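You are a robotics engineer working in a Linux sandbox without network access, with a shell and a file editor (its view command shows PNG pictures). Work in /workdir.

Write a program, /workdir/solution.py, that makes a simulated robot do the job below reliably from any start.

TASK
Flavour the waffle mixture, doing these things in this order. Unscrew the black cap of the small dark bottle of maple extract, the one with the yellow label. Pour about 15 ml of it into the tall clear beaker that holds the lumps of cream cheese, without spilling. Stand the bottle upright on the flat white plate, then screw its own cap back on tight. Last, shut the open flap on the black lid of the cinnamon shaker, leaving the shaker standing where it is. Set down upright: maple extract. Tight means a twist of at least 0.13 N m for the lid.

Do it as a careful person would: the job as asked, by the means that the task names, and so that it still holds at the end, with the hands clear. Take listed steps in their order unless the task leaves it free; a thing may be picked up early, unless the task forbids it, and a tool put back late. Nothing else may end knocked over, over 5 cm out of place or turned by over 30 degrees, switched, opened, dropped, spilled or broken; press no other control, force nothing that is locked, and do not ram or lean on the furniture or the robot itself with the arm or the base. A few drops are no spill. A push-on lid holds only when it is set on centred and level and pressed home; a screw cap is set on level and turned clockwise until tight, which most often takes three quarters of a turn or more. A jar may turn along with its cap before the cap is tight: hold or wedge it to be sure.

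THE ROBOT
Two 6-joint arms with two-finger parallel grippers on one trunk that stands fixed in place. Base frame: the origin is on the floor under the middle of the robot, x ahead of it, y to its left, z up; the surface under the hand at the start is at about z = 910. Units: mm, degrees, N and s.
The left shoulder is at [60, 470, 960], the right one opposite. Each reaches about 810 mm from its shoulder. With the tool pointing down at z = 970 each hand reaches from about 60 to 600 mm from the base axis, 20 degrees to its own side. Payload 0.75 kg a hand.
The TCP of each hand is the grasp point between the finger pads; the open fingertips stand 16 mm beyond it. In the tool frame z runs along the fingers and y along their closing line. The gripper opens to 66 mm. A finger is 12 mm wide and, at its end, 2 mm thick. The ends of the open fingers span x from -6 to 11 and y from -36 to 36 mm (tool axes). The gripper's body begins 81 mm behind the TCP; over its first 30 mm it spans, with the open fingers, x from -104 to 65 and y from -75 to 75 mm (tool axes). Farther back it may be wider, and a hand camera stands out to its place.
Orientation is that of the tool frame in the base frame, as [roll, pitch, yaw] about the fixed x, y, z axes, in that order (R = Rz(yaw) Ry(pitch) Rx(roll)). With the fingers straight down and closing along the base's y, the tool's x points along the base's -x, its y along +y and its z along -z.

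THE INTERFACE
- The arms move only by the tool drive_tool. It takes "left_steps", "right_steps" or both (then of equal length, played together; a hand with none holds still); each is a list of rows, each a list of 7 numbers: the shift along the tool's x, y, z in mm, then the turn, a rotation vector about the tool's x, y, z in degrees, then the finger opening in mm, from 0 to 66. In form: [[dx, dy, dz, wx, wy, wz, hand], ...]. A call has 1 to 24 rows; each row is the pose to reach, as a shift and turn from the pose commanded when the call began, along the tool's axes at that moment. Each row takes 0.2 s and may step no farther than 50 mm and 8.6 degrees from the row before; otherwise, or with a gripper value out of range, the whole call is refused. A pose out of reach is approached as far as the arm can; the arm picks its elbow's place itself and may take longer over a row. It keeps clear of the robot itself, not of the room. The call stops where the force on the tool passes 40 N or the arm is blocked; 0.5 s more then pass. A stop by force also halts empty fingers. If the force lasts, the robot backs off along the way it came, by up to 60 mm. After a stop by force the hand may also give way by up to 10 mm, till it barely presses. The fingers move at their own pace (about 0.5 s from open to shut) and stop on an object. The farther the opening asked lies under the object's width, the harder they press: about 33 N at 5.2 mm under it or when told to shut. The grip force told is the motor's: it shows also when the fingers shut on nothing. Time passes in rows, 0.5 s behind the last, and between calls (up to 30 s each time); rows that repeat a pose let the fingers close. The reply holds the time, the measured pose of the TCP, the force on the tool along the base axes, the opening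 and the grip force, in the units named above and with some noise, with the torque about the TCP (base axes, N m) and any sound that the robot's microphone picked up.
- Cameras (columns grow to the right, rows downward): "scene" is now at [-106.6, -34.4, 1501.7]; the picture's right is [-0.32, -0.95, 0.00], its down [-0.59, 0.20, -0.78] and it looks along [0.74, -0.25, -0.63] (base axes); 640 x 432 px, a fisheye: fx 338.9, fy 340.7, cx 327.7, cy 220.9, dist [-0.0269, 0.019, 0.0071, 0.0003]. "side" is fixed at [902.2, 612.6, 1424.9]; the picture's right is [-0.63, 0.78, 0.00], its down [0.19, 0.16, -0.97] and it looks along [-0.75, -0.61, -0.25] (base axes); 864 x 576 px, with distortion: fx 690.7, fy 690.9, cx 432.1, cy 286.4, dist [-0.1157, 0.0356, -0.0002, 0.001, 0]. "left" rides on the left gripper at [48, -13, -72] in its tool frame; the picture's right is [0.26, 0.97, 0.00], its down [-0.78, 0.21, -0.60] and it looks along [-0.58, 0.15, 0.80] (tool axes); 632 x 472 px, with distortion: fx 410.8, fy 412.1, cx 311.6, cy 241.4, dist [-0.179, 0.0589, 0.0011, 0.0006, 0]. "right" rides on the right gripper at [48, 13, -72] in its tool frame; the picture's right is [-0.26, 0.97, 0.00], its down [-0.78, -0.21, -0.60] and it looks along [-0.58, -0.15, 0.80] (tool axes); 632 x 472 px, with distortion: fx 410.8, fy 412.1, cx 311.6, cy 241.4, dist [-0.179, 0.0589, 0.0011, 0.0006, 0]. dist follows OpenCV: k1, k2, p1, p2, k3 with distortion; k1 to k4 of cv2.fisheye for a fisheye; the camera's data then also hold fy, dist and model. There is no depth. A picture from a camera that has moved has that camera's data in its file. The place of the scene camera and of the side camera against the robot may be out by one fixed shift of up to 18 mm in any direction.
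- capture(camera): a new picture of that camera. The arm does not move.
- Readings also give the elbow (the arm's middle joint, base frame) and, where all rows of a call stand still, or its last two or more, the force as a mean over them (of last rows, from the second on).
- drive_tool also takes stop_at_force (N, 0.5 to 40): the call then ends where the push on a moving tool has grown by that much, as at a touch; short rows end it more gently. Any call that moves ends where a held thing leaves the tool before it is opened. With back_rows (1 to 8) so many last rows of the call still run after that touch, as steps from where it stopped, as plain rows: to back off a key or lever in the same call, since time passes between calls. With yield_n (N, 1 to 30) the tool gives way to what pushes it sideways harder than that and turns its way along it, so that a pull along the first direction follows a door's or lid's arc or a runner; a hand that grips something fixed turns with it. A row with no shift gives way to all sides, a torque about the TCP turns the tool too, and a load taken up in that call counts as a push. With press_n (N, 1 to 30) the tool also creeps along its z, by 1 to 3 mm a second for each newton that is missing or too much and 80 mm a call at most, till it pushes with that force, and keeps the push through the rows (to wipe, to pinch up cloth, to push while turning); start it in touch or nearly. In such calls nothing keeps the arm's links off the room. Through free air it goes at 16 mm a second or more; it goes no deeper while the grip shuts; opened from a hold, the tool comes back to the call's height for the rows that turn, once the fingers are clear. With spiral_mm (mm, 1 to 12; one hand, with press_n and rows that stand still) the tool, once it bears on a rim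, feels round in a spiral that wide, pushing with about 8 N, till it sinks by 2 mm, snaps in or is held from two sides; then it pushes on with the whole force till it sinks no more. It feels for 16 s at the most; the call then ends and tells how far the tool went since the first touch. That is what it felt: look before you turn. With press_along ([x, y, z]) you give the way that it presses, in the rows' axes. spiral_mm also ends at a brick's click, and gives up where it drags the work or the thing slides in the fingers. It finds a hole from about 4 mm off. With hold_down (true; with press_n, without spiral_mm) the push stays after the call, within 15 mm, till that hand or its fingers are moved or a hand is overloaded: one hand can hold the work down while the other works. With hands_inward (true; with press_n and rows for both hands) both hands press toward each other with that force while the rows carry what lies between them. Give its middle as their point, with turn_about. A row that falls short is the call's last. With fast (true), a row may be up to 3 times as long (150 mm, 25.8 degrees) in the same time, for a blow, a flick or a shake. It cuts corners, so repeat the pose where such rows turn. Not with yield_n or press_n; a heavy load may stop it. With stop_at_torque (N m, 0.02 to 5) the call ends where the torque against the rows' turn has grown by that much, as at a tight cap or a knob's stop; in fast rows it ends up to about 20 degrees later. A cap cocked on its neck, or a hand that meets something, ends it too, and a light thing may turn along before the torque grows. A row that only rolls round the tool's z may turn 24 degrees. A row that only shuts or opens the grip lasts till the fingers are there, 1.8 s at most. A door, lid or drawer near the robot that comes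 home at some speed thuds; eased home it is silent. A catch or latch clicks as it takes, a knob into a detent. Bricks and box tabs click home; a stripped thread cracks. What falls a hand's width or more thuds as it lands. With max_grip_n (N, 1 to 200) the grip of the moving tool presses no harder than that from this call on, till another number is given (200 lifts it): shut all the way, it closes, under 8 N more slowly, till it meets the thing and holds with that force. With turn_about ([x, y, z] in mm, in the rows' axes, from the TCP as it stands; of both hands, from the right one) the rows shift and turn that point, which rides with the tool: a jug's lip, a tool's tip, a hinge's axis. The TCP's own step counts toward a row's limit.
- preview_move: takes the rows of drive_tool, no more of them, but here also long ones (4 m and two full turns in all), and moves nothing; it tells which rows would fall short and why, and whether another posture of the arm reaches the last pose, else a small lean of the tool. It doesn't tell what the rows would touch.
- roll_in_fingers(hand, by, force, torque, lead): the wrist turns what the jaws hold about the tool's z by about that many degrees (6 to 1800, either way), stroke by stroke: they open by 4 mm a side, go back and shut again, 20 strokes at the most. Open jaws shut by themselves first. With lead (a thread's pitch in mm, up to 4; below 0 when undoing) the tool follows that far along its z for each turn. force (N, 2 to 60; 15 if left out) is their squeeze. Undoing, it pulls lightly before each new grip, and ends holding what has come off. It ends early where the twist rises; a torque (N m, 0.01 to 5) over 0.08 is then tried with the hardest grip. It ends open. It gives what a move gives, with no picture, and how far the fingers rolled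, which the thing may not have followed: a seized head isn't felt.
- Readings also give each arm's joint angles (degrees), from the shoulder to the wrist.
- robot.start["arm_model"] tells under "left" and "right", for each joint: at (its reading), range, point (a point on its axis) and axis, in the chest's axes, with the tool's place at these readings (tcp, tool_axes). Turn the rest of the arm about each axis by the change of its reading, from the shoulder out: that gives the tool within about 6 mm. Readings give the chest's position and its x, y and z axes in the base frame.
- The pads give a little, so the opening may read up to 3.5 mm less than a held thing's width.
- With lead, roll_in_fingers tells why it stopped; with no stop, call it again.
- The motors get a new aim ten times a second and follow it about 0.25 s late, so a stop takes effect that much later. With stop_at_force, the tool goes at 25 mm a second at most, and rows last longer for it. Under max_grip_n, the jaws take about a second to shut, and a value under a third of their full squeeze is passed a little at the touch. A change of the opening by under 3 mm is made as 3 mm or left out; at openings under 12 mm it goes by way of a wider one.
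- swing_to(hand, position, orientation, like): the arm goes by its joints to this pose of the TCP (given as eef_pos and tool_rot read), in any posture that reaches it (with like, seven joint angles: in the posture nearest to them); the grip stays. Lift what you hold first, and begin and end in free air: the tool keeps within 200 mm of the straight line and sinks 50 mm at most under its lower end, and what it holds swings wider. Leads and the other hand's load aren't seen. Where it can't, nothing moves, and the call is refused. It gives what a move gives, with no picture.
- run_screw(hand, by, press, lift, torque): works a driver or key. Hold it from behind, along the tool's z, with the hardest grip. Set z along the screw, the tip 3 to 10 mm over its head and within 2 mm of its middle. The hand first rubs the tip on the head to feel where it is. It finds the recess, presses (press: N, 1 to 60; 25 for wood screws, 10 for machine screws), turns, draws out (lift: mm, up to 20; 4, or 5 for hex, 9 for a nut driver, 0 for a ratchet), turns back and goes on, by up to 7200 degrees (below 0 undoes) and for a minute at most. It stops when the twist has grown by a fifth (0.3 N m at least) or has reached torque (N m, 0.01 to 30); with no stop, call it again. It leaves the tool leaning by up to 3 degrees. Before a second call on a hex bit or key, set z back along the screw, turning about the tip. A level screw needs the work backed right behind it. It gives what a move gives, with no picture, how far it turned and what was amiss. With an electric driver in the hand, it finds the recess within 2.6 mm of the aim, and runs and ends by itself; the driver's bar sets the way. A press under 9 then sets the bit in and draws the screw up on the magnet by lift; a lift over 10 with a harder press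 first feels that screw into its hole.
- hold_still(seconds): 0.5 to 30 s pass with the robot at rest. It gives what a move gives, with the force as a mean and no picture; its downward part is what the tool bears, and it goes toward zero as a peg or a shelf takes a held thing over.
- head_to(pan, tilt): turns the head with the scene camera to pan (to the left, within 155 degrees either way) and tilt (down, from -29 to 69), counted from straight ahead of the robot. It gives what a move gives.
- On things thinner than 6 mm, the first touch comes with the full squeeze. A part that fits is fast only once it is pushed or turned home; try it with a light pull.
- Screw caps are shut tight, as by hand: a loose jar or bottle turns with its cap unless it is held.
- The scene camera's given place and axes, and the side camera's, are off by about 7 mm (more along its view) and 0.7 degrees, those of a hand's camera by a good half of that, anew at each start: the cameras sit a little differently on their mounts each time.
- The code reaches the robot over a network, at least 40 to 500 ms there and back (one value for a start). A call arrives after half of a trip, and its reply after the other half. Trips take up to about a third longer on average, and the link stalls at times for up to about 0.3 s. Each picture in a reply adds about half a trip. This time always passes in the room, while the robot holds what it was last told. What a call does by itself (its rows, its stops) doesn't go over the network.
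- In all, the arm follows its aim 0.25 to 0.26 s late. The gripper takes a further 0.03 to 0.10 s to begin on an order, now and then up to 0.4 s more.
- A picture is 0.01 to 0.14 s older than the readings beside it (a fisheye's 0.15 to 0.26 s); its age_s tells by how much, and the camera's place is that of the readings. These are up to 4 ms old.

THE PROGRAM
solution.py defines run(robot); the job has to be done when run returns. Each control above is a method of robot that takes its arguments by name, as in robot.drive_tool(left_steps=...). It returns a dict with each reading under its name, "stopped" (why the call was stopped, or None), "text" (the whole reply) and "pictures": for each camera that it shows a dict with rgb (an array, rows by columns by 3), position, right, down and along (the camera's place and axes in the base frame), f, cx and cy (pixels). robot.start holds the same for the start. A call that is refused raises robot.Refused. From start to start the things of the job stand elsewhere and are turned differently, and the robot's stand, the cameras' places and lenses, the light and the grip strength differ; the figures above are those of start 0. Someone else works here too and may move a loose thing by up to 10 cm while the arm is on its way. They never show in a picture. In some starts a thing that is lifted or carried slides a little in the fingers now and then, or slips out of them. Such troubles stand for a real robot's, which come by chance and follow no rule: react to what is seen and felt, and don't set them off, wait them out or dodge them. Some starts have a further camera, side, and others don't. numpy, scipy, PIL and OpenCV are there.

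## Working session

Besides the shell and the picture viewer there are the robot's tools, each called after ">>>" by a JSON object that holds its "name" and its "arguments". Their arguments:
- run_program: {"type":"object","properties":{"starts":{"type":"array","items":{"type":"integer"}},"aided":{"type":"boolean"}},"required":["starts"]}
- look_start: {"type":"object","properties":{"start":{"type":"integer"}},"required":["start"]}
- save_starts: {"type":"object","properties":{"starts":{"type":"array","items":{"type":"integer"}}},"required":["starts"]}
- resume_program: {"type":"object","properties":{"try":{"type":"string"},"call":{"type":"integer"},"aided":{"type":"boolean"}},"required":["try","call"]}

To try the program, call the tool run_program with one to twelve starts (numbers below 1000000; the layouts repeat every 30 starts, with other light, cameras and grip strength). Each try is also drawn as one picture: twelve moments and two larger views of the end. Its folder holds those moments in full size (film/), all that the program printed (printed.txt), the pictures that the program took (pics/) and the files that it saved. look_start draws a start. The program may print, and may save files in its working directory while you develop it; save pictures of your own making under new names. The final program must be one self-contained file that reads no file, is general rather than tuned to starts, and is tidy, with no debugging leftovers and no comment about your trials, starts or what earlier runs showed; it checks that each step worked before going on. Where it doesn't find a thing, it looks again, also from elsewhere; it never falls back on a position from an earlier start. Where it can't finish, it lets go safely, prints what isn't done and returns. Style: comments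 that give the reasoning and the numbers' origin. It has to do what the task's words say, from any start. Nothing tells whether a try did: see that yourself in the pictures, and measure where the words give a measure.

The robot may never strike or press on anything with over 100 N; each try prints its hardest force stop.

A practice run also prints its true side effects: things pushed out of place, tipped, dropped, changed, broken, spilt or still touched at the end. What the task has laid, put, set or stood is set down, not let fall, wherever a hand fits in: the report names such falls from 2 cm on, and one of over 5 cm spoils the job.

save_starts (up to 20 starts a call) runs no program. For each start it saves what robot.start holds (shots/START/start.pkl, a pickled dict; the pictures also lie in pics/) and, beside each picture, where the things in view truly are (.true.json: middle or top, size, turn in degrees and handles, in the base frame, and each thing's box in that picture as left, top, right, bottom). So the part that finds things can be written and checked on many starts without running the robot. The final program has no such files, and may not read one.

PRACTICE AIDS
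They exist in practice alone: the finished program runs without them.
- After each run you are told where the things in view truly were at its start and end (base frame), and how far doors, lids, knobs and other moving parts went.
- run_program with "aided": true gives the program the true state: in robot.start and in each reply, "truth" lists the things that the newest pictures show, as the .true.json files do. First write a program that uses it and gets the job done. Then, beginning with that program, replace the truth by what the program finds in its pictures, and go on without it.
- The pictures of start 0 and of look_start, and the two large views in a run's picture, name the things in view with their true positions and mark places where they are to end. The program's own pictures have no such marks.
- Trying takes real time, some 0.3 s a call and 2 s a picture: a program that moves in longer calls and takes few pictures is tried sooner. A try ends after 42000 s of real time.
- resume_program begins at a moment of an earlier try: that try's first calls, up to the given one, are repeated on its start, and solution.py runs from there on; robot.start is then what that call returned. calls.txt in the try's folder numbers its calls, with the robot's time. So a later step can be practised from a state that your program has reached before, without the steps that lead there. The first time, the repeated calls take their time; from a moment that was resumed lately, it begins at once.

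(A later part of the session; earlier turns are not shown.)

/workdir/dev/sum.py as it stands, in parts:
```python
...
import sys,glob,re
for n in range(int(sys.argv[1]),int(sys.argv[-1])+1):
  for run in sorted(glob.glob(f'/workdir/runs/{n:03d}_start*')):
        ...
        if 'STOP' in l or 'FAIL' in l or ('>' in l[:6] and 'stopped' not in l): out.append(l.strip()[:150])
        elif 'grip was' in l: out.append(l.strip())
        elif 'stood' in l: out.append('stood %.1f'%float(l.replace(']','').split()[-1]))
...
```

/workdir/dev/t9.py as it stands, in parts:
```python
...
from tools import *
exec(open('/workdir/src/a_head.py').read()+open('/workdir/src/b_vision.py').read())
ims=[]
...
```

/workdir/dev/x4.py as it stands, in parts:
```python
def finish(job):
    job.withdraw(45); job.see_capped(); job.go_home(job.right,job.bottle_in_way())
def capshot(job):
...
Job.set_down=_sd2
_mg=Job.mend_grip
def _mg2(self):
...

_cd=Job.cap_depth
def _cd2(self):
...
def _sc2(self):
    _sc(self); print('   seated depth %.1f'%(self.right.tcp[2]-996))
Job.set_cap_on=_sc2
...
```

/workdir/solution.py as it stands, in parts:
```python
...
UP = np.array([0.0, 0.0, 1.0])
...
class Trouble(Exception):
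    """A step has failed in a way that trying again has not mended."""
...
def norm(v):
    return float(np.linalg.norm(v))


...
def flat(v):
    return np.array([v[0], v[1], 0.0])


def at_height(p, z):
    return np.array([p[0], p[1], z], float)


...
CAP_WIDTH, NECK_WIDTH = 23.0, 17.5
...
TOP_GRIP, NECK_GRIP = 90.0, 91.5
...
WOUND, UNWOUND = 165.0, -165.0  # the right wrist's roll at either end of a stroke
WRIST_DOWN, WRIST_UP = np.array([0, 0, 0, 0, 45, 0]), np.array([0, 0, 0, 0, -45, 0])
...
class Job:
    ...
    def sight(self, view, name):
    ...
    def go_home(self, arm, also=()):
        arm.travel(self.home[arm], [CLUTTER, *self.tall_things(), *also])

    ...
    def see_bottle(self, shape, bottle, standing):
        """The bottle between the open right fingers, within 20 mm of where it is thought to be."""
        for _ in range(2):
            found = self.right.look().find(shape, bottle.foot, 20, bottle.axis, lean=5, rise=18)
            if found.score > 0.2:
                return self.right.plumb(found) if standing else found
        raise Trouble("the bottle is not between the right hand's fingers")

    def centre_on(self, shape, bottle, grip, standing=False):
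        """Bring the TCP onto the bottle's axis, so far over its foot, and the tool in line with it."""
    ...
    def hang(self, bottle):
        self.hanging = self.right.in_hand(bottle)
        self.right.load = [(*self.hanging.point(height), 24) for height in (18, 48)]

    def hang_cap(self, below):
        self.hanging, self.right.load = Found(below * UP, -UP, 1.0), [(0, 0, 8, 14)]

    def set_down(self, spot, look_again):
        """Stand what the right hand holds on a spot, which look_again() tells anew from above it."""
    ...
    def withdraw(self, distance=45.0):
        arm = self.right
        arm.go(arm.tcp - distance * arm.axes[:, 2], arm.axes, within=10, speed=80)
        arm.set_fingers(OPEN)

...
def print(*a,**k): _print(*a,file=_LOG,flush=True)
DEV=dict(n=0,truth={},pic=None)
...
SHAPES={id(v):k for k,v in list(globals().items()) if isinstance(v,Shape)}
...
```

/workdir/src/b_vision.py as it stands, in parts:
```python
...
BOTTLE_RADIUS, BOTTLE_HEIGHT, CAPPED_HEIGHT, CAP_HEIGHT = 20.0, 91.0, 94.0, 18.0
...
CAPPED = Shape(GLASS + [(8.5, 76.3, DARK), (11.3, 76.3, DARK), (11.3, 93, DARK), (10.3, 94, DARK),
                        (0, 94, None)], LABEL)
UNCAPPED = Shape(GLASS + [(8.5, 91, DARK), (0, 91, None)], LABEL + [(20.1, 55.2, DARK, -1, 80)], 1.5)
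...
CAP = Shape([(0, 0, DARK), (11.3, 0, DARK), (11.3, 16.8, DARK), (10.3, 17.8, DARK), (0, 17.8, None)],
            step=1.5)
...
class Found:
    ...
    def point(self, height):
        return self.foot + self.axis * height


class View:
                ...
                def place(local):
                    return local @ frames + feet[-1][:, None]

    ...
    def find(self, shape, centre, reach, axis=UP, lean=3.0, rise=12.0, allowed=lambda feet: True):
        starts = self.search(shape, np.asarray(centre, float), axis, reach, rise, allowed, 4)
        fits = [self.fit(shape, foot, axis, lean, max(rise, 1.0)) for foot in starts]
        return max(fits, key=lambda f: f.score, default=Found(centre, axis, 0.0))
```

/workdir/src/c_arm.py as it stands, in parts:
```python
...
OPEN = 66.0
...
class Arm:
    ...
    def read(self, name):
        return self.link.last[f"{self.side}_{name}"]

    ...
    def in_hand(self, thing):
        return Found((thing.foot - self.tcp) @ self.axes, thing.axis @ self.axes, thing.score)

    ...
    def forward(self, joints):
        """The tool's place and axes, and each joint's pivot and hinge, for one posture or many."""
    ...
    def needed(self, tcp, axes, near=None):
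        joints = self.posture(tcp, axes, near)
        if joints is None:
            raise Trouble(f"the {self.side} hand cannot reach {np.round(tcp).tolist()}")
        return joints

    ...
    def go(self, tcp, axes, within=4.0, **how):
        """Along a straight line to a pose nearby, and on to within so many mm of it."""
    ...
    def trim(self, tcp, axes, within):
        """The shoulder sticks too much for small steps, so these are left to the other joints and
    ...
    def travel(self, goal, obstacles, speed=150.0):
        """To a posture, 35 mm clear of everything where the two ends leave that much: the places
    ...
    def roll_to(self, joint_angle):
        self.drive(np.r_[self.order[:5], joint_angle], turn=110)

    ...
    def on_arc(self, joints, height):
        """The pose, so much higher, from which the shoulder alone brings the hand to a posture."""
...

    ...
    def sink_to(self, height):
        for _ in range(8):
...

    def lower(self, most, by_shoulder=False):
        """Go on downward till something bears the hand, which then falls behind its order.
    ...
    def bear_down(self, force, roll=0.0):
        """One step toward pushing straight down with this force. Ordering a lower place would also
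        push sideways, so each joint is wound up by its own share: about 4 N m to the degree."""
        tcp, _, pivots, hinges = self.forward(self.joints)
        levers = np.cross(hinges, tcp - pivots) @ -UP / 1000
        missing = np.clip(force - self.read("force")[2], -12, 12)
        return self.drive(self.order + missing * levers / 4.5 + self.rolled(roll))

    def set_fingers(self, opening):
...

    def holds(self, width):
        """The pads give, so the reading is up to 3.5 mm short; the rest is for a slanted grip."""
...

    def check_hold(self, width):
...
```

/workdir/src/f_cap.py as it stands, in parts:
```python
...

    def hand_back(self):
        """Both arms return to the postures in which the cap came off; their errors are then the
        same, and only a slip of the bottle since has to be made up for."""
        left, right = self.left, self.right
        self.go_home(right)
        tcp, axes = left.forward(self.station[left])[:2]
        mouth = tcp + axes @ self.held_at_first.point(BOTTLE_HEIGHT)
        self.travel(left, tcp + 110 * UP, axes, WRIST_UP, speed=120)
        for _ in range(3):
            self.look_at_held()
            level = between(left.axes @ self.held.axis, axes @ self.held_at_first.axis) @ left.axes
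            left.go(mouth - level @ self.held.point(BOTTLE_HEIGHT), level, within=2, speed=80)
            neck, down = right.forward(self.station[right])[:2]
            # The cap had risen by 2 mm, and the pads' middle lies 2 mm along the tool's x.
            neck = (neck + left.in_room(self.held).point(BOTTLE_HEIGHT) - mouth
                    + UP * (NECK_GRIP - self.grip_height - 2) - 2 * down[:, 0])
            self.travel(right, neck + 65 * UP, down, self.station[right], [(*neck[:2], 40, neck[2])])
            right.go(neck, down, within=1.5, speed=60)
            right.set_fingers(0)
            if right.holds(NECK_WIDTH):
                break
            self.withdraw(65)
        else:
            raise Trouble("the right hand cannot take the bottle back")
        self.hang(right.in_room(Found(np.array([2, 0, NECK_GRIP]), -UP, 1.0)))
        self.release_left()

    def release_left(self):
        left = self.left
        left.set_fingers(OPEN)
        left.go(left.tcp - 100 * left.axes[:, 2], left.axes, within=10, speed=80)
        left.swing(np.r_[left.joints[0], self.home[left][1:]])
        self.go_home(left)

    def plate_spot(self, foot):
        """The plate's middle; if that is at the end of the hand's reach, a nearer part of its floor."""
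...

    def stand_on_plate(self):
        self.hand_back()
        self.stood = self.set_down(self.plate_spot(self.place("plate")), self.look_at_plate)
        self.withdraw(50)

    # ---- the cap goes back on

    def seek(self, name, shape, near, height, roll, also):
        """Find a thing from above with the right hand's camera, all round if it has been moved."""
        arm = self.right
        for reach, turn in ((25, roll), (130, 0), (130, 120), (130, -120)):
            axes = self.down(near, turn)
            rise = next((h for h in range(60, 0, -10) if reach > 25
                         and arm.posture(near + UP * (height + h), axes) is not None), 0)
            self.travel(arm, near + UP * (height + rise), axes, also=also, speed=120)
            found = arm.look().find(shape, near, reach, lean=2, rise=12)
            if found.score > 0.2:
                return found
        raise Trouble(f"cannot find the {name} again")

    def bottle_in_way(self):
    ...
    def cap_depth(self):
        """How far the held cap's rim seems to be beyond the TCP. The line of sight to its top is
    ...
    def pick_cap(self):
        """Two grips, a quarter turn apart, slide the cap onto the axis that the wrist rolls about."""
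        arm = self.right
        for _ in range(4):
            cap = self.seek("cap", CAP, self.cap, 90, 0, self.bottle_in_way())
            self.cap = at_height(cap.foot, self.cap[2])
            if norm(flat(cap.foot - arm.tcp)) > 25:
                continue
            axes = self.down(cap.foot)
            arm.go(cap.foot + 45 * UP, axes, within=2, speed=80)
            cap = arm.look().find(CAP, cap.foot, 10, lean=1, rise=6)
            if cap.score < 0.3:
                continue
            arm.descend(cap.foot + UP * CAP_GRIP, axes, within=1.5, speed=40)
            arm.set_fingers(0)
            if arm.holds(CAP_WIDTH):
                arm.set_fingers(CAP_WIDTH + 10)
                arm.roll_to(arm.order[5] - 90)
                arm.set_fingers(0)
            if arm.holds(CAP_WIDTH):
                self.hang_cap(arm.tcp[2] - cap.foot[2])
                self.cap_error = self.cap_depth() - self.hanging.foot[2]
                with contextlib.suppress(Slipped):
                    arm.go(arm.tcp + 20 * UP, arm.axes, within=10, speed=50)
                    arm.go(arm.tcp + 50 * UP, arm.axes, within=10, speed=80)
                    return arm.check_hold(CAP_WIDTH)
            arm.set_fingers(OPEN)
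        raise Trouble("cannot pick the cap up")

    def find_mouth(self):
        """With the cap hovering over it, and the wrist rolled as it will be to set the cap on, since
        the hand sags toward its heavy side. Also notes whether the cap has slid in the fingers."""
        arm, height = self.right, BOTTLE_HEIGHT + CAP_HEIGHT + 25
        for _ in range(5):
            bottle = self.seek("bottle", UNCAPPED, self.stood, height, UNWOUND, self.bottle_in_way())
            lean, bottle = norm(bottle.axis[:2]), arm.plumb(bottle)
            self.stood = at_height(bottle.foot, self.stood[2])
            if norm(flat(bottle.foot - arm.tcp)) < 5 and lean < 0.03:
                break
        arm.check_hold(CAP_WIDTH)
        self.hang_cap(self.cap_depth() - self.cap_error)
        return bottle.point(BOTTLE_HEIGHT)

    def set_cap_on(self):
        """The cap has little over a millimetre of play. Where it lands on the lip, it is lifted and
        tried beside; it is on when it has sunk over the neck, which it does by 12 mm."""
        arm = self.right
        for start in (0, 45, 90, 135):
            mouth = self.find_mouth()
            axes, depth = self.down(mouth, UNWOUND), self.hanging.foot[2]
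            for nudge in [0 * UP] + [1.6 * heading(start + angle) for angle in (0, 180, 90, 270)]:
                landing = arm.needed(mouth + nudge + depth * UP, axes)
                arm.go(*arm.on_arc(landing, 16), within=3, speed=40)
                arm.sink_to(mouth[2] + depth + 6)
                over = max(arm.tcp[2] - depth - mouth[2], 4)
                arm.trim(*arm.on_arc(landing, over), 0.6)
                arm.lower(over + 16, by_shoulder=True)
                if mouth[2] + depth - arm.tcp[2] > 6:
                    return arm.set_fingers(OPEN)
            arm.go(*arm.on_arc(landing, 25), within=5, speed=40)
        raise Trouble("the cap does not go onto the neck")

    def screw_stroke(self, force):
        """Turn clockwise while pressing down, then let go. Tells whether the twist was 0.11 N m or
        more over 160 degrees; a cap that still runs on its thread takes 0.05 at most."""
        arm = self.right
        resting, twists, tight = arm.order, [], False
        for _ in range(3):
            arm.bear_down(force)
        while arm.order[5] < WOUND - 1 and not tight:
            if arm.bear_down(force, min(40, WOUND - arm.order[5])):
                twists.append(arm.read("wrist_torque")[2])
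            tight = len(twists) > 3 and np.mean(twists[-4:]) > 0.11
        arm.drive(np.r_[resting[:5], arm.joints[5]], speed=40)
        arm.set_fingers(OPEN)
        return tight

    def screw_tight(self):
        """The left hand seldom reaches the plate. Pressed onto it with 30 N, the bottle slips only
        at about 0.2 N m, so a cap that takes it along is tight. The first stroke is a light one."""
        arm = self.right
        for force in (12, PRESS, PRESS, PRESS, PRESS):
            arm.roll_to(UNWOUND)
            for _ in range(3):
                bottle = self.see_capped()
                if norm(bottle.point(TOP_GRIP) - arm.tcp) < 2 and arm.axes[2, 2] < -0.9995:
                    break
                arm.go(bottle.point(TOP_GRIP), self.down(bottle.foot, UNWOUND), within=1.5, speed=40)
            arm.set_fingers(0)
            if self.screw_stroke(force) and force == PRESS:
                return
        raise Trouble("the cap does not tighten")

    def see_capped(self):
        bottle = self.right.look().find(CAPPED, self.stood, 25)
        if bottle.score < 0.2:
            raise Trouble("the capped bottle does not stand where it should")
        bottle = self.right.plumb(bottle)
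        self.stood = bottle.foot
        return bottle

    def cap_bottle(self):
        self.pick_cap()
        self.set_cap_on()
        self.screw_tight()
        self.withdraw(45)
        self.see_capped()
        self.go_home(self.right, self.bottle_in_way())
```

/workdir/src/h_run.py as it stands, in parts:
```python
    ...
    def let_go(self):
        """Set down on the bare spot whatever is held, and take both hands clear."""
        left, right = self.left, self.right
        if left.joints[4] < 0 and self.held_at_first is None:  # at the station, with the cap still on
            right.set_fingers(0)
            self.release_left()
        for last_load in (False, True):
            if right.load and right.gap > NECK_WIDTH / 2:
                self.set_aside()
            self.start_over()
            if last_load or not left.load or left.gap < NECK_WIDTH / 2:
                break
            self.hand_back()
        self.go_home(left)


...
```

```bash
cd /workdir && cp -r src src_bak_1845 && cat > /tmp/ed.py <<'EOF'
def sub(path, old, new, count=1):
    s=open(path).read()
    assert s.count(old)>=1, (path, old[:60])
    assert count!=1 or s.count(old)==1, ('many', path, old[:60])
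    open(path,'w').write(s.replace(old,new))
def between(path, a, b, new):
    s=open(path).read(); i=s.index(a); j=s.index(b,i+1) if b else len(s)
    open(path,'w').write(s[:i]+new+s[j:])
EOF
cat > /tmp/e1.py <<'EOF'
exec(open('/tmp/ed.py').read())
F='src/f_cap.py'
between(F,'    def hand_back(self):','    def release_left(self):','''    def hand_back(self):
        """Both arms return to the postures in which the cap came off, where the right hand has the
        neck between its open fingers and sees what is left to correct."""
        left, right = self.left, self.right
        self.go_home(right)
        tcp, axes = left.forward(self.station[left])[:2]
        self.travel(left, tcp + 110 * UP, axes, WRIST_UP, speed=120)
        left.go(tcp, axes, speed=80)
        left.check_hold(2 * BOTTLE_RADIUS)
        neck, down = right.forward(self.station[right])[:2]
        bottle = Found(neck - (TOP_GRIP + 4) * UP, UP, 1.0)  # the cap had risen by 4 mm
        self.travel(right, neck + 65 * UP, down, self.station[right], [(*neck[:2], 40, neck[2])])
        right.go(neck + 10 * UP, down, speed=60)
        for _ in range(3):
            bottle = self.centre_on(UNCAPPED, bottle, NECK_GRIP)
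            right.set_fingers(0)
            if right.holds(NECK_WIDTH):
                self.hang(bottle)
                return self.release_left()
            right.set_fingers(OPEN)
        raise Trouble("the right hand cannot take the bottle back")

''')
between(F,'    def stand_on_plate(self):','    # ---- the cap goes back on','''    def stand_on_plate(self):
        self.hand_back()
        stood = self.set_down(self.plate_spot(self.place("plate")), self.look_at_plate)
        # With empty fingers the whole bottle shows: its height, and by its lean the wrist's own.
        self.right.set_fingers(OPEN)
        self.right.roll_to(UNWOUND)
        self.stood = self.centre_on(UNCAPPED, Found(stood, UP, 1.0), BOTTLE_HEIGHT + 6, standing=True).foot
        self.withdraw(45)

''')
sub(F,'def seek(self, name, shape, near, height, roll, also):','def seek(self, name, shape, near, height, roll, **doubt):')
sub(F,'axes, also=also, speed=120)','axes, also=self.bottle_in_way(), speed=120)')
sub(F,'find(shape, near, reach, lean=2, rise=12)','find(shape, near, reach, **doubt)')
sub(F,'self.seek("cap", CAP, self.cap, 90, 0, self.bottle_in_way())','self.seek("cap", CAP, self.cap, 90, 0, lean=2, rise=12)')
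between(F,'    def find_mouth(self):','    def screw_stroke(','''    def find_mouth(self):
        """With the cap hovering over it, and the wrist rolled as it will be to set the cap on, since
        the hand sags toward its heavy side. The cap hides the neck, so the bottle's height and lean
        are taken as known. Also notes whether the cap has slid in the fingers."""
        arm, height = self.right, BOTTLE_HEIGHT + CAP_HEIGHT + 25
        for _ in range(5):
            bottle = self.seek("bottle", UNCAPPED, self.stood, height, UNWOUND, lean=0.1, rise=0.2)
            self.stood = at_height(bottle.foot, self.stood[2])
            if norm(flat(bottle.foot - arm.tcp)) < 6:
                break
        arm.check_hold(CAP_WIDTH)
        self.hang_cap(self.cap_depth() - self.cap_error)
        return self.stood + BOTTLE_HEIGHT * UP

    def set_cap_on(self):
        """The cap has little over a millimetre of play. Where it lands on the lip, it is lifted and
        tried beside; it is on when it has sunk over the neck, which it does by 12 mm."""
        arm = self.right
        # A honeycomb of places from the middle outward, and farther along the camera's line of sight.
        nudges = np.array(sorted(([1.9 * (i + j / 2), 1.65 * j, 0] for i in range(-3, 4) for j in range(-2, 3)),
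                                 key=lambda nudge: math.hypot(0.7 * nudge[0], nudge[1])))
        for count in (7, 15, 15, 15):
            mouth = self.find_mouth()
            axes, depth = self.down(mouth, UNWOUND), self.hanging.foot[2]
            for nudge in nudges[:count] @ axes.T:
                landing = arm.needed(mouth + nudge + depth * UP, axes)
                arm.go(*arm.on_arc(landing, 16), within=3, speed=40)
                arm.sink_to(mouth[2] + depth + 6)
                over = max(arm.tcp[2] - depth - mouth[2], 4)
                arm.trim(*arm.on_arc(landing, over), 0.6)
                arm.lower(over + 16, by_shoulder=True)
                if mouth[2] + depth - arm.tcp[2] > 6:
                    return arm.set_fingers(OPEN)
            arm.go(*arm.on_arc(landing, 25), within=5, speed=40)
        raise Trouble("the cap does not go onto the neck")

''')
sub(F,'twist was 0.11 N m or','twist was 0.15 N m or')
sub(F,'np.mean(twists[-4:]) > 0.11','np.mean(twists[-4:]) > 0.15')
sub(F,'''        for _ in range(3):
            arm.bear_down(force)''','''        for _ in range(4):
            arm.bear_down(force)''')
between(F,'''            for _ in range(3):
                bottle = self.see_capped()''','            arm.set_fingers(0)\n            if self.screw_stroke','''            self.stood = self.centre_on(CAPPED, Found(self.stood, UP, 1.0), TOP_GRIP, standing=True).foot
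''')
between(F,'    def see_capped(self):','    def cap_bottle(self):','')
sub(F,'        self.see_capped()\n','        self.see_bottle(CAPPED, Found(self.stood, UP, 1.0), standing=True)\n')
sub('src/b_vision.py','max(rise, 1.0)','rise or 1.0')
sub('src/c_arm.py','self.read("force")[2], -12, 12)','self.read("force")[2], -12, 9)')
sub('src/h_run.py','self.held_at_first is None','self.station is None')
X='dev/x4.py'
sub(X,'job.see_capped();','job.see_bottle(CAPPED,Found(job.stood,UP,1.0),True);')
between(X,'_mg=Job.mend_grip','_cd=Job.cap_depth','''_co=Job.centre_on
def _co2(self,shape,b,grip,standing=False):
    n=DEV['n']; t=self.right.tcp; r=_co(self,shape,b,grip,standing); s=self.right.in_hand(r)
    print('   centred',SHAPES[id(shape)],'calls',DEV['n']-n,'moved',self.right.tcp-t,'miss',s.point(grip),'lean',s.axis[:2]*57.3,'sc %.2f'%r.score); return r
Job.centre_on=_co2
_fm=Job.find_mouth
def _fm2(self):
    s=self.stood; r=_fm(self); DEV['mouth']=r; print('   mouth moved',(self.stood-s)@self.down(s,UNWOUND)); return r
Job.find_mouth=_fm2
''')
sub(X,"print('   seated depth %.1f'%(self.right.tcp[2]-996))","print('   seated depth %.1f'%(self.right.tcp[2]-self.stood[2]-79)); print('   mouth err',((self.right.tcp-DEV['mouth'])@self.right.axes)[:2])")
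sub('dev/sum.py',"elif 'grip was' in l: out.append(l.strip())","elif 'mouth' in l: out.append(l.strip())\n        elif 'centred' in l and '-c' in sys.argv: out.append('\\n'+l.strip())")
sub('dev/sum.py',"for n in range(int(sys.argv[1]),int(sys.argv[-1])+1):","A=[a for a in sys.argv if a!='-c']\nfor n in range(int(A[1]),int(A[-1])+1):")
EOF
python3 /tmp/e1.py && python3 dev/build.py fetch_bottle,hand_to_left,unscrew,park_cap,stand_on_plate,pick_cap,set_cap_on,screw_tight,finish,shut_flap dev/x4.py && python3 -c "
import os; os.chdir('/tmp'); exec(open('/workdir/solution.py').read())" && grep -n "held_at_first\|grip_height\|see_capped\|look_at_held\|mend_grip" solution.py; echo ok
```

```text
ok
```

>>> {"name": "run_program", "arguments": {"starts": [7,12], "aided": true}}

```text
start 7: the program ran to its end; ended at 342 s after 226 calls; force stops 0; side effects: none; picture: runs/042_start7/film.png
truly, at the start (base frame, mm): maple extract bottle middle [374.0, -193.0, 955.0], turned -5.0 degrees; mixing beaker middle [416.0, 36.0, 1005.0], turned 116.0 degrees; side plate middle [329.0, -374.0, 920.0], turned 100.0 degrees; cinnamon shaker flap middle [379.0, 180.0, 1055.0], turned to 88.0 degrees (shut 0.0, open 110.0); tongs middle [514.0, -431.0, 925.0], turned -90.0 degrees; cinnamon shaker cap middle [380.0, 180.0, 1029.0], turned -90.0 degrees; lid middle [374.0, -193.0, 995.0], turned -5.0 degrees; cereal bowl middle [564.0, 377.0, 962.0], turned -90.0 degrees; cinnamon shaker middle [380.0, 180.0, 972.0], turned -90.0 degrees; stick blender middle [575.0, -341.0, 940.0], turned -90.0 degrees; blender button middle [575.0, -232.0, 969.0], slid to -0.0 (shut 0.0, open 3.0)
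truly, at the end (base frame, mm): maple extract bottle middle [324.0, -378.0, 962.0], turned 140.0 degrees; mixing beaker middle [416.0, 36.0, 1005.0], turned 116.0 degrees; side plate middle [329.0, -374.0, 920.0], turned 100.0 degrees; cinnamon shaker flap middle [366.0, 180.0, 1041.0], turned to -0.0 degrees (shut 0.0, open 110.0); lid middle [324.0, -378.0, 1002.0], turned -83.0 degrees; tongs middle [514.0, -431.0, 925.0], turned -90.0 degrees; cinnamon shaker cap middle [380.0, 180.0, 1029.0], turned -90.0 degrees; cereal bowl middle [564.0, 377.0, 962.0], turned -90.0 degrees; cinnamon shaker middle [380.0, 180.0, 972.0], turned -90.0 degrees; stick blender middle [575.0, -341.0, 940.0], turned -90.0 degrees; blender button middle [575.0, -232.0, 969.0], slid to -0.0 (shut 0.0, open 3.0)
truly, parts that move: cinnamon shaker flap turns from 0 (shut) to 110 (open) degrees: 88 at the start, -0 to 88 on the way, -0 at the end; blender button slides from 0 (shut) to 3 (open) mm: -0 at the start, -0 to -0 on the way, -0 at the end; left gadget drawer slides from 0 (shut) to 360 (open) mm: 0 at the start, 0 to 0 on the way, 0 at the end; cutlery drawer slides from 0 (shut) to 360 (open) mm: 0 at the start, 0 to 0 on the way, 0 at the end; right gadget drawer slides from 0 (shut) to 360 (open) mm: 0 at the start, 0 to 0 on the way, 0 at the end

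start 12: the program ran to its end; ended at 513 s after 315 calls; force stops 0; side effects: none; picture: runs/042_start12/film.png
truly, at the start (base frame, mm): maple extract bottle middle [498.0, -167.0, 955.0], turned -158.0 degrees; mixing beaker middle [479.0, -65.0, 1005.0], turned 83.0 degrees; side plate middle [410.0, -331.0, 920.0], turned -4.0 degrees; cinnamon shaker flap middle [429.0, 130.0, 1055.0], turned to 88.0 degrees (shut 0.0, open 110.0); tongs middle [564.0, -481.0, 925.0], turned -90.0 degrees; cinnamon shaker cap middle [430.0, 130.0, 1029.0], turned -90.0 degrees; lid middle [498.0, -167.0, 995.0], turned -158.0 degrees; cereal bowl middle [614.0, 327.0, 962.0], turned -90.0 degrees; cinnamon shaker middle [430.0, 130.0, 972.0], turned -90.0 degrees; stick blender middle [625.0, -391.0, 940.0], turned -90.0 degrees; blender button middle [625.0, -282.0, 969.0], slid to -0.0 (shut 0.0, open 3.0)
truly, at the end (base frame, mm): maple extract bottle middle [405.0, -333.0, 962.0], turned -143.0 degrees; mixing beaker middle [479.0, -65.0, 1005.0], turned 83.0 degrees; side plate middle [410.0, -331.0, 920.0], turned -4.0 degrees; cinnamon shaker flap middle [416.0, 130.0, 1041.0], turned to -0.0 degrees (shut 0.0, open 110.0); lid middle [405.0, -333.0, 1002.0], turned -3.0 degrees; tongs middle [564.0, -481.0, 925.0], turned -90.0 degrees; cinnamon shaker cap middle [430.0, 130.0, 1029.0], turned -90.0 degrees; cereal bowl middle [614.0, 327.0, 962.0], turned -90.0 degrees; cinnamon shaker middle [430.0, 130.0, 972.0], turned -90.0 degrees; stick blender middle [625.0, -391.0, 940.0], turned -90.0 degrees; blender button middle [625.0, -282.0, 969.0], slid to -0.0 (shut 0.0, open 3.0)
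truly, parts that move: cinnamon shaker flap turns from 0 (shut) to 110 (open) degrees: 88 at the start, -0 to 88 on the way, -0 at the end; blender button slides from 0 (shut) to 3 (open) mm: -0 at the start, -0 to -0 on the way, -0 at the end; left gadget drawer slides from 0 (shut) to 360 (open) mm: 0 at the start, 0 to 0 on the way, 0 at the end; right gadget drawer slides from 0 (shut) to 360 (open) mm: 0 at the start, 0 to 0 on the way, 0 at the end; cutlery drawer slides from 0 (shut) to 360 (open) mm: 0 at the start, 0 to 0 on the way, 0 at the end
```

```bash
cd /workdir && python3 dev/sum.py 42 -c && grep -n "bear\|lower" runs/042_start12/log.txt | cut -c1-150 | tail -50
```

```text
042_start12 | stood 908.0 | 
centred CAPPED calls 1 moved [0. 0. 0.] miss [-0.7 -0.5 -1.5] lean [-0.7 -0.7] sc 0.41 | hc16.0 | stood 910.3 | 
centred UNCAPPED calls 19 moved [ -1.4  -0.7 -15.8] miss [ 0.8 -0.3 -1.3] lean [ 0.1 -0.4] sc 0.50 | stood 917.8 | 
centred UNCAPPED calls 4 moved [8.  1.7 5.3] miss [-0.   1.3 -0.2] lean [-0.3 -0.6] sc 0.48 | hc16.3 | sd20.3 | sd20.3 | hc16.3 | mouth moved [0.5 0.6 0. ] | true14.3 | mouth err [ 0.  -1.7] | 
centred CAPPED calls 6 moved [-2.3 -2.3 -3.5] miss [ 0.4 -0.9 -1.6] lean [-0.4 -0.2] sc 0.41 | 
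centred CAPPED calls 13 moved [ 1.9 -0.2  5.8] miss [-0.  -0.4 -0.6] lean [-0.2  0.3] sc 0.52 | > 312 heard: click | landings 5 | low {'CAPPED': 0.41, 'LABELLED': 0.85, 'UNCAPPED': 0.36, 'PLATE_RIM': 0.79, 'CAP': 0.77, 'CAP_TOP': 0.24, 'LID': 0.99} | == shut_flap call 315 t 512.8 real 51 ma
042_start7 | 
centred CAPPED calls 1 moved [0. 0. 0.] miss [-1.2  0.1  0.3] lean [-1.2  0.6] sc 0.45 | hc16.0 | stood 910.8 | 
centred UNCAPPED calls 17 moved [ -2.3  -3.1 -23.1] miss [ 1.1  0.4 -1.4] lean [0.4 0. ] sc 0.48 | stood 917.3 | 
centred UNCAPPED calls 7 moved [ 9.8 -2.2  7.8] miss [ 0.8 -0.  -2. ] lean [1.4 0. ] sc 0.44 | hc15.8 | sd14.8 | sd16.3 | hc17.4 | mouth moved [0.4 0.8 0. ] | true13.9 | mouth err [ 2.8 -0.8] | 
centred CAPPED calls 17 moved [-3.6  1.3 -2. ] miss [-2.1  1.2  0.5] lean [-0.5 -0.6] sc 0.45 | 
centred CAPPED calls 6 moved [-2.5 -2.6  0.5] miss [ 1.2 -0.9 -1.2] lean [ 0.2 -0. ] sc 0.48 | > 223 heard: click | landings 1 | low {'CAPPED': 0.32, 'LABELLED': 0.75, 'UNCAPPED': 0.38, 'PLATE_RIM': 0.67, 'CAP': 0.76, 'CAP_TOP': 0.27, 'LID': 0.97} | == shut_flap call 226 t 342.2 real 58 ma
6:   lower 36 True [ 410.9 -546.7 1028.8] by [  0.5   0.2 -32.5] 
26:   lower 87 True [ 413.3 -544.8  953.4] by [ -0.2  -0.  -27.2] 
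39:   lower 139 True [ 393.8 -323.5 1037.6] by [ -3.2  -0.9 -30.5] 
62:   lower 175 True [ 398.2 -325.3 1028.9] by [ 1.9  0.6 -4.9] 
63:   lower 189 True [ 396.3 -325.8 1029.7] by [ 2.7  0.9 -5.8] 
64:   lower 205 True [ 399.3 -326.3 1029.6] by [ 2.5  1.2 -6. ] 
65:   lower 216 True [ 397.7 -326.8 1028.1] by [ 1.5  0.5 -4.4] 
66:   lower 235 True [ 396.8 -324.8 1029.1] by [  1.7   1.  -16.5] 
75:   bear 245 12 F [6.6, 1.8, 12.9] T 0.01 [ 396.8 -326.  1005.3] q6 -165 lean [-0.5  0. ] 
76:   bear 246 12 F [3.3, 1.6, 9.9] T 0.03 [ 396.8 -325.9 1005.3] q6 -165 lean [-0.5  0. ] 
77:   bear 247 12 F [2.4, 1.6, 10.4] T -0.04 [ 396.7 -326.  1005.3] q6 -165 lean [-0.5  0. ] 
78:   bear 248 12 F [0.4, 1.1, 10.7] T -0.02 [ 396.7 -326.1 1005.2] q6 -165 lean [-0.5  0. ] 
79:   bear 249 12 F [3.9, 1.6, 13.9] T 0.06 [ 396.5 -325.7 1004.5] q6 -126 lean [-0.6  0.1] 
80:   bear 250 12 F [6.9, 2.3, 14.0] T 0.04 [ 396.4 -325.5 1004.1] q6 -86 lean [-0.7  0.2] 
81:   bear 251 12 F [-1.2, 0.0, 4.8] T 0.07 [ 396.3 -325.  1004.3] q6 -45 lean [-0.6  0.1] 
82:   bear 252 12 F [-1.0, 0.0, 11.2] T 0.09 [ 396.7 -325.8 1003.8] q6 -6 lean [-0.5 -0.1] 
83:   bear 253 12 F [7.0, 3.6, 20.4] T 0.16 [ 395.3 -324.8 1003.7] q6 34 lean [-0.8  0.2] 
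84:   bear 254 12 F [-5.8, -0.2, 3.1] T 0.06 [ 394.7 -322.4 1004. ] q6 74 lean [-0.8  0.4] 
85:   bear 255 12 F [2.9, 3.4, 13.4] T 0.09 [ 395.7 -323.1 1003.8] q6 114 lean [-0.7  0.2] 
86:   bear 256 12 F [4.9, 3.7, 14.4] T 0.13 [ 396.6 -325.  1003.8] q6 154 lean [-0.6  0.1] 
87:   bear 257 12 F [6.8, 2.9, 14.5] T 0.05 [ 396.8 -326.1 1003.5] q6 164 lean [-0.5 -0.1] 
94:   bear 275 32.0 F [-3.1, -1.5, 10.6] T 0.0 [ 398.  -326.2 1007.8] q6 -163 lean [-0.3 -0.3] 
95:   bear 276 32.0 F [5.3, 2.1, 23.9] T 0.0 [ 398.  -326.2 1007.6] q6 -163 lean [-0.3 -0.3] 
96:   bear 277 32.0 F [7.0, 3.1, 33.4] T -0.08 [ 397.9 -326.3 1007.5] q6 -163 lean [-0.3 -0.3] 
97:   bear 278 32.0 F [5.4, 2.3, 30.3] T -0.08 [ 397.9 -326.4 1007.4] q6 -163 lean [-0.3 -0.3] 
98:   bear 279 32.0 F [5.0, 2.2, 31.0] T 0.0 [ 397.5 -326.8 1007.1] q6 -124 lean [-0.4 -0.4] 
99:   bear 280 32.0 F [2.5, -0.6, 28.9] T 0.05 [ 397.1 -327.3 1006.5] q6 -84 lean [-0.6 -0.4] 
100:   bear 281 32.0 F [-1.2, -1.7, 30.4] T 0.03 [ 396.3 -327.  1006.3] q6 -44 lean [-0.7 -0.6] 
101:   bear 282 32.0 F [-0.9, -1.3, 28.1] T 0.18 [ 395.5 -327.1 1005.1] q6 -4 lean [-0.9 -0.7] 
102:   bear 283 32.0 F [0.5, 0.2, 33.4] T 0.22 [ 395.5 -327.4 1004.3] q6 35 lean [-1.  -0.7] 
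103:   bear 284 32.0 F [-0.9, -0.4, 32.8] T 0.23 [ 394.8 -326.8 1003.8] q6 76 lean [-1.  -0.8] 
113:   lower 310 True [ 395.5  125.  1079.6] by [ -2.3   2.4 -13.1] 
114:   bear 311 10 F [7.1, -6.9, 7.6] T 0.02 [ 392.7  127.4 1066.4] q6 170 lean [ 24.4 -22.8] 
116:   bear 312 18 F [6.6, -9.3, 17.8] T 0.0 [ 391.7  127.5 1063.2] q6 170 lean [ 24.  -22.7] 
```

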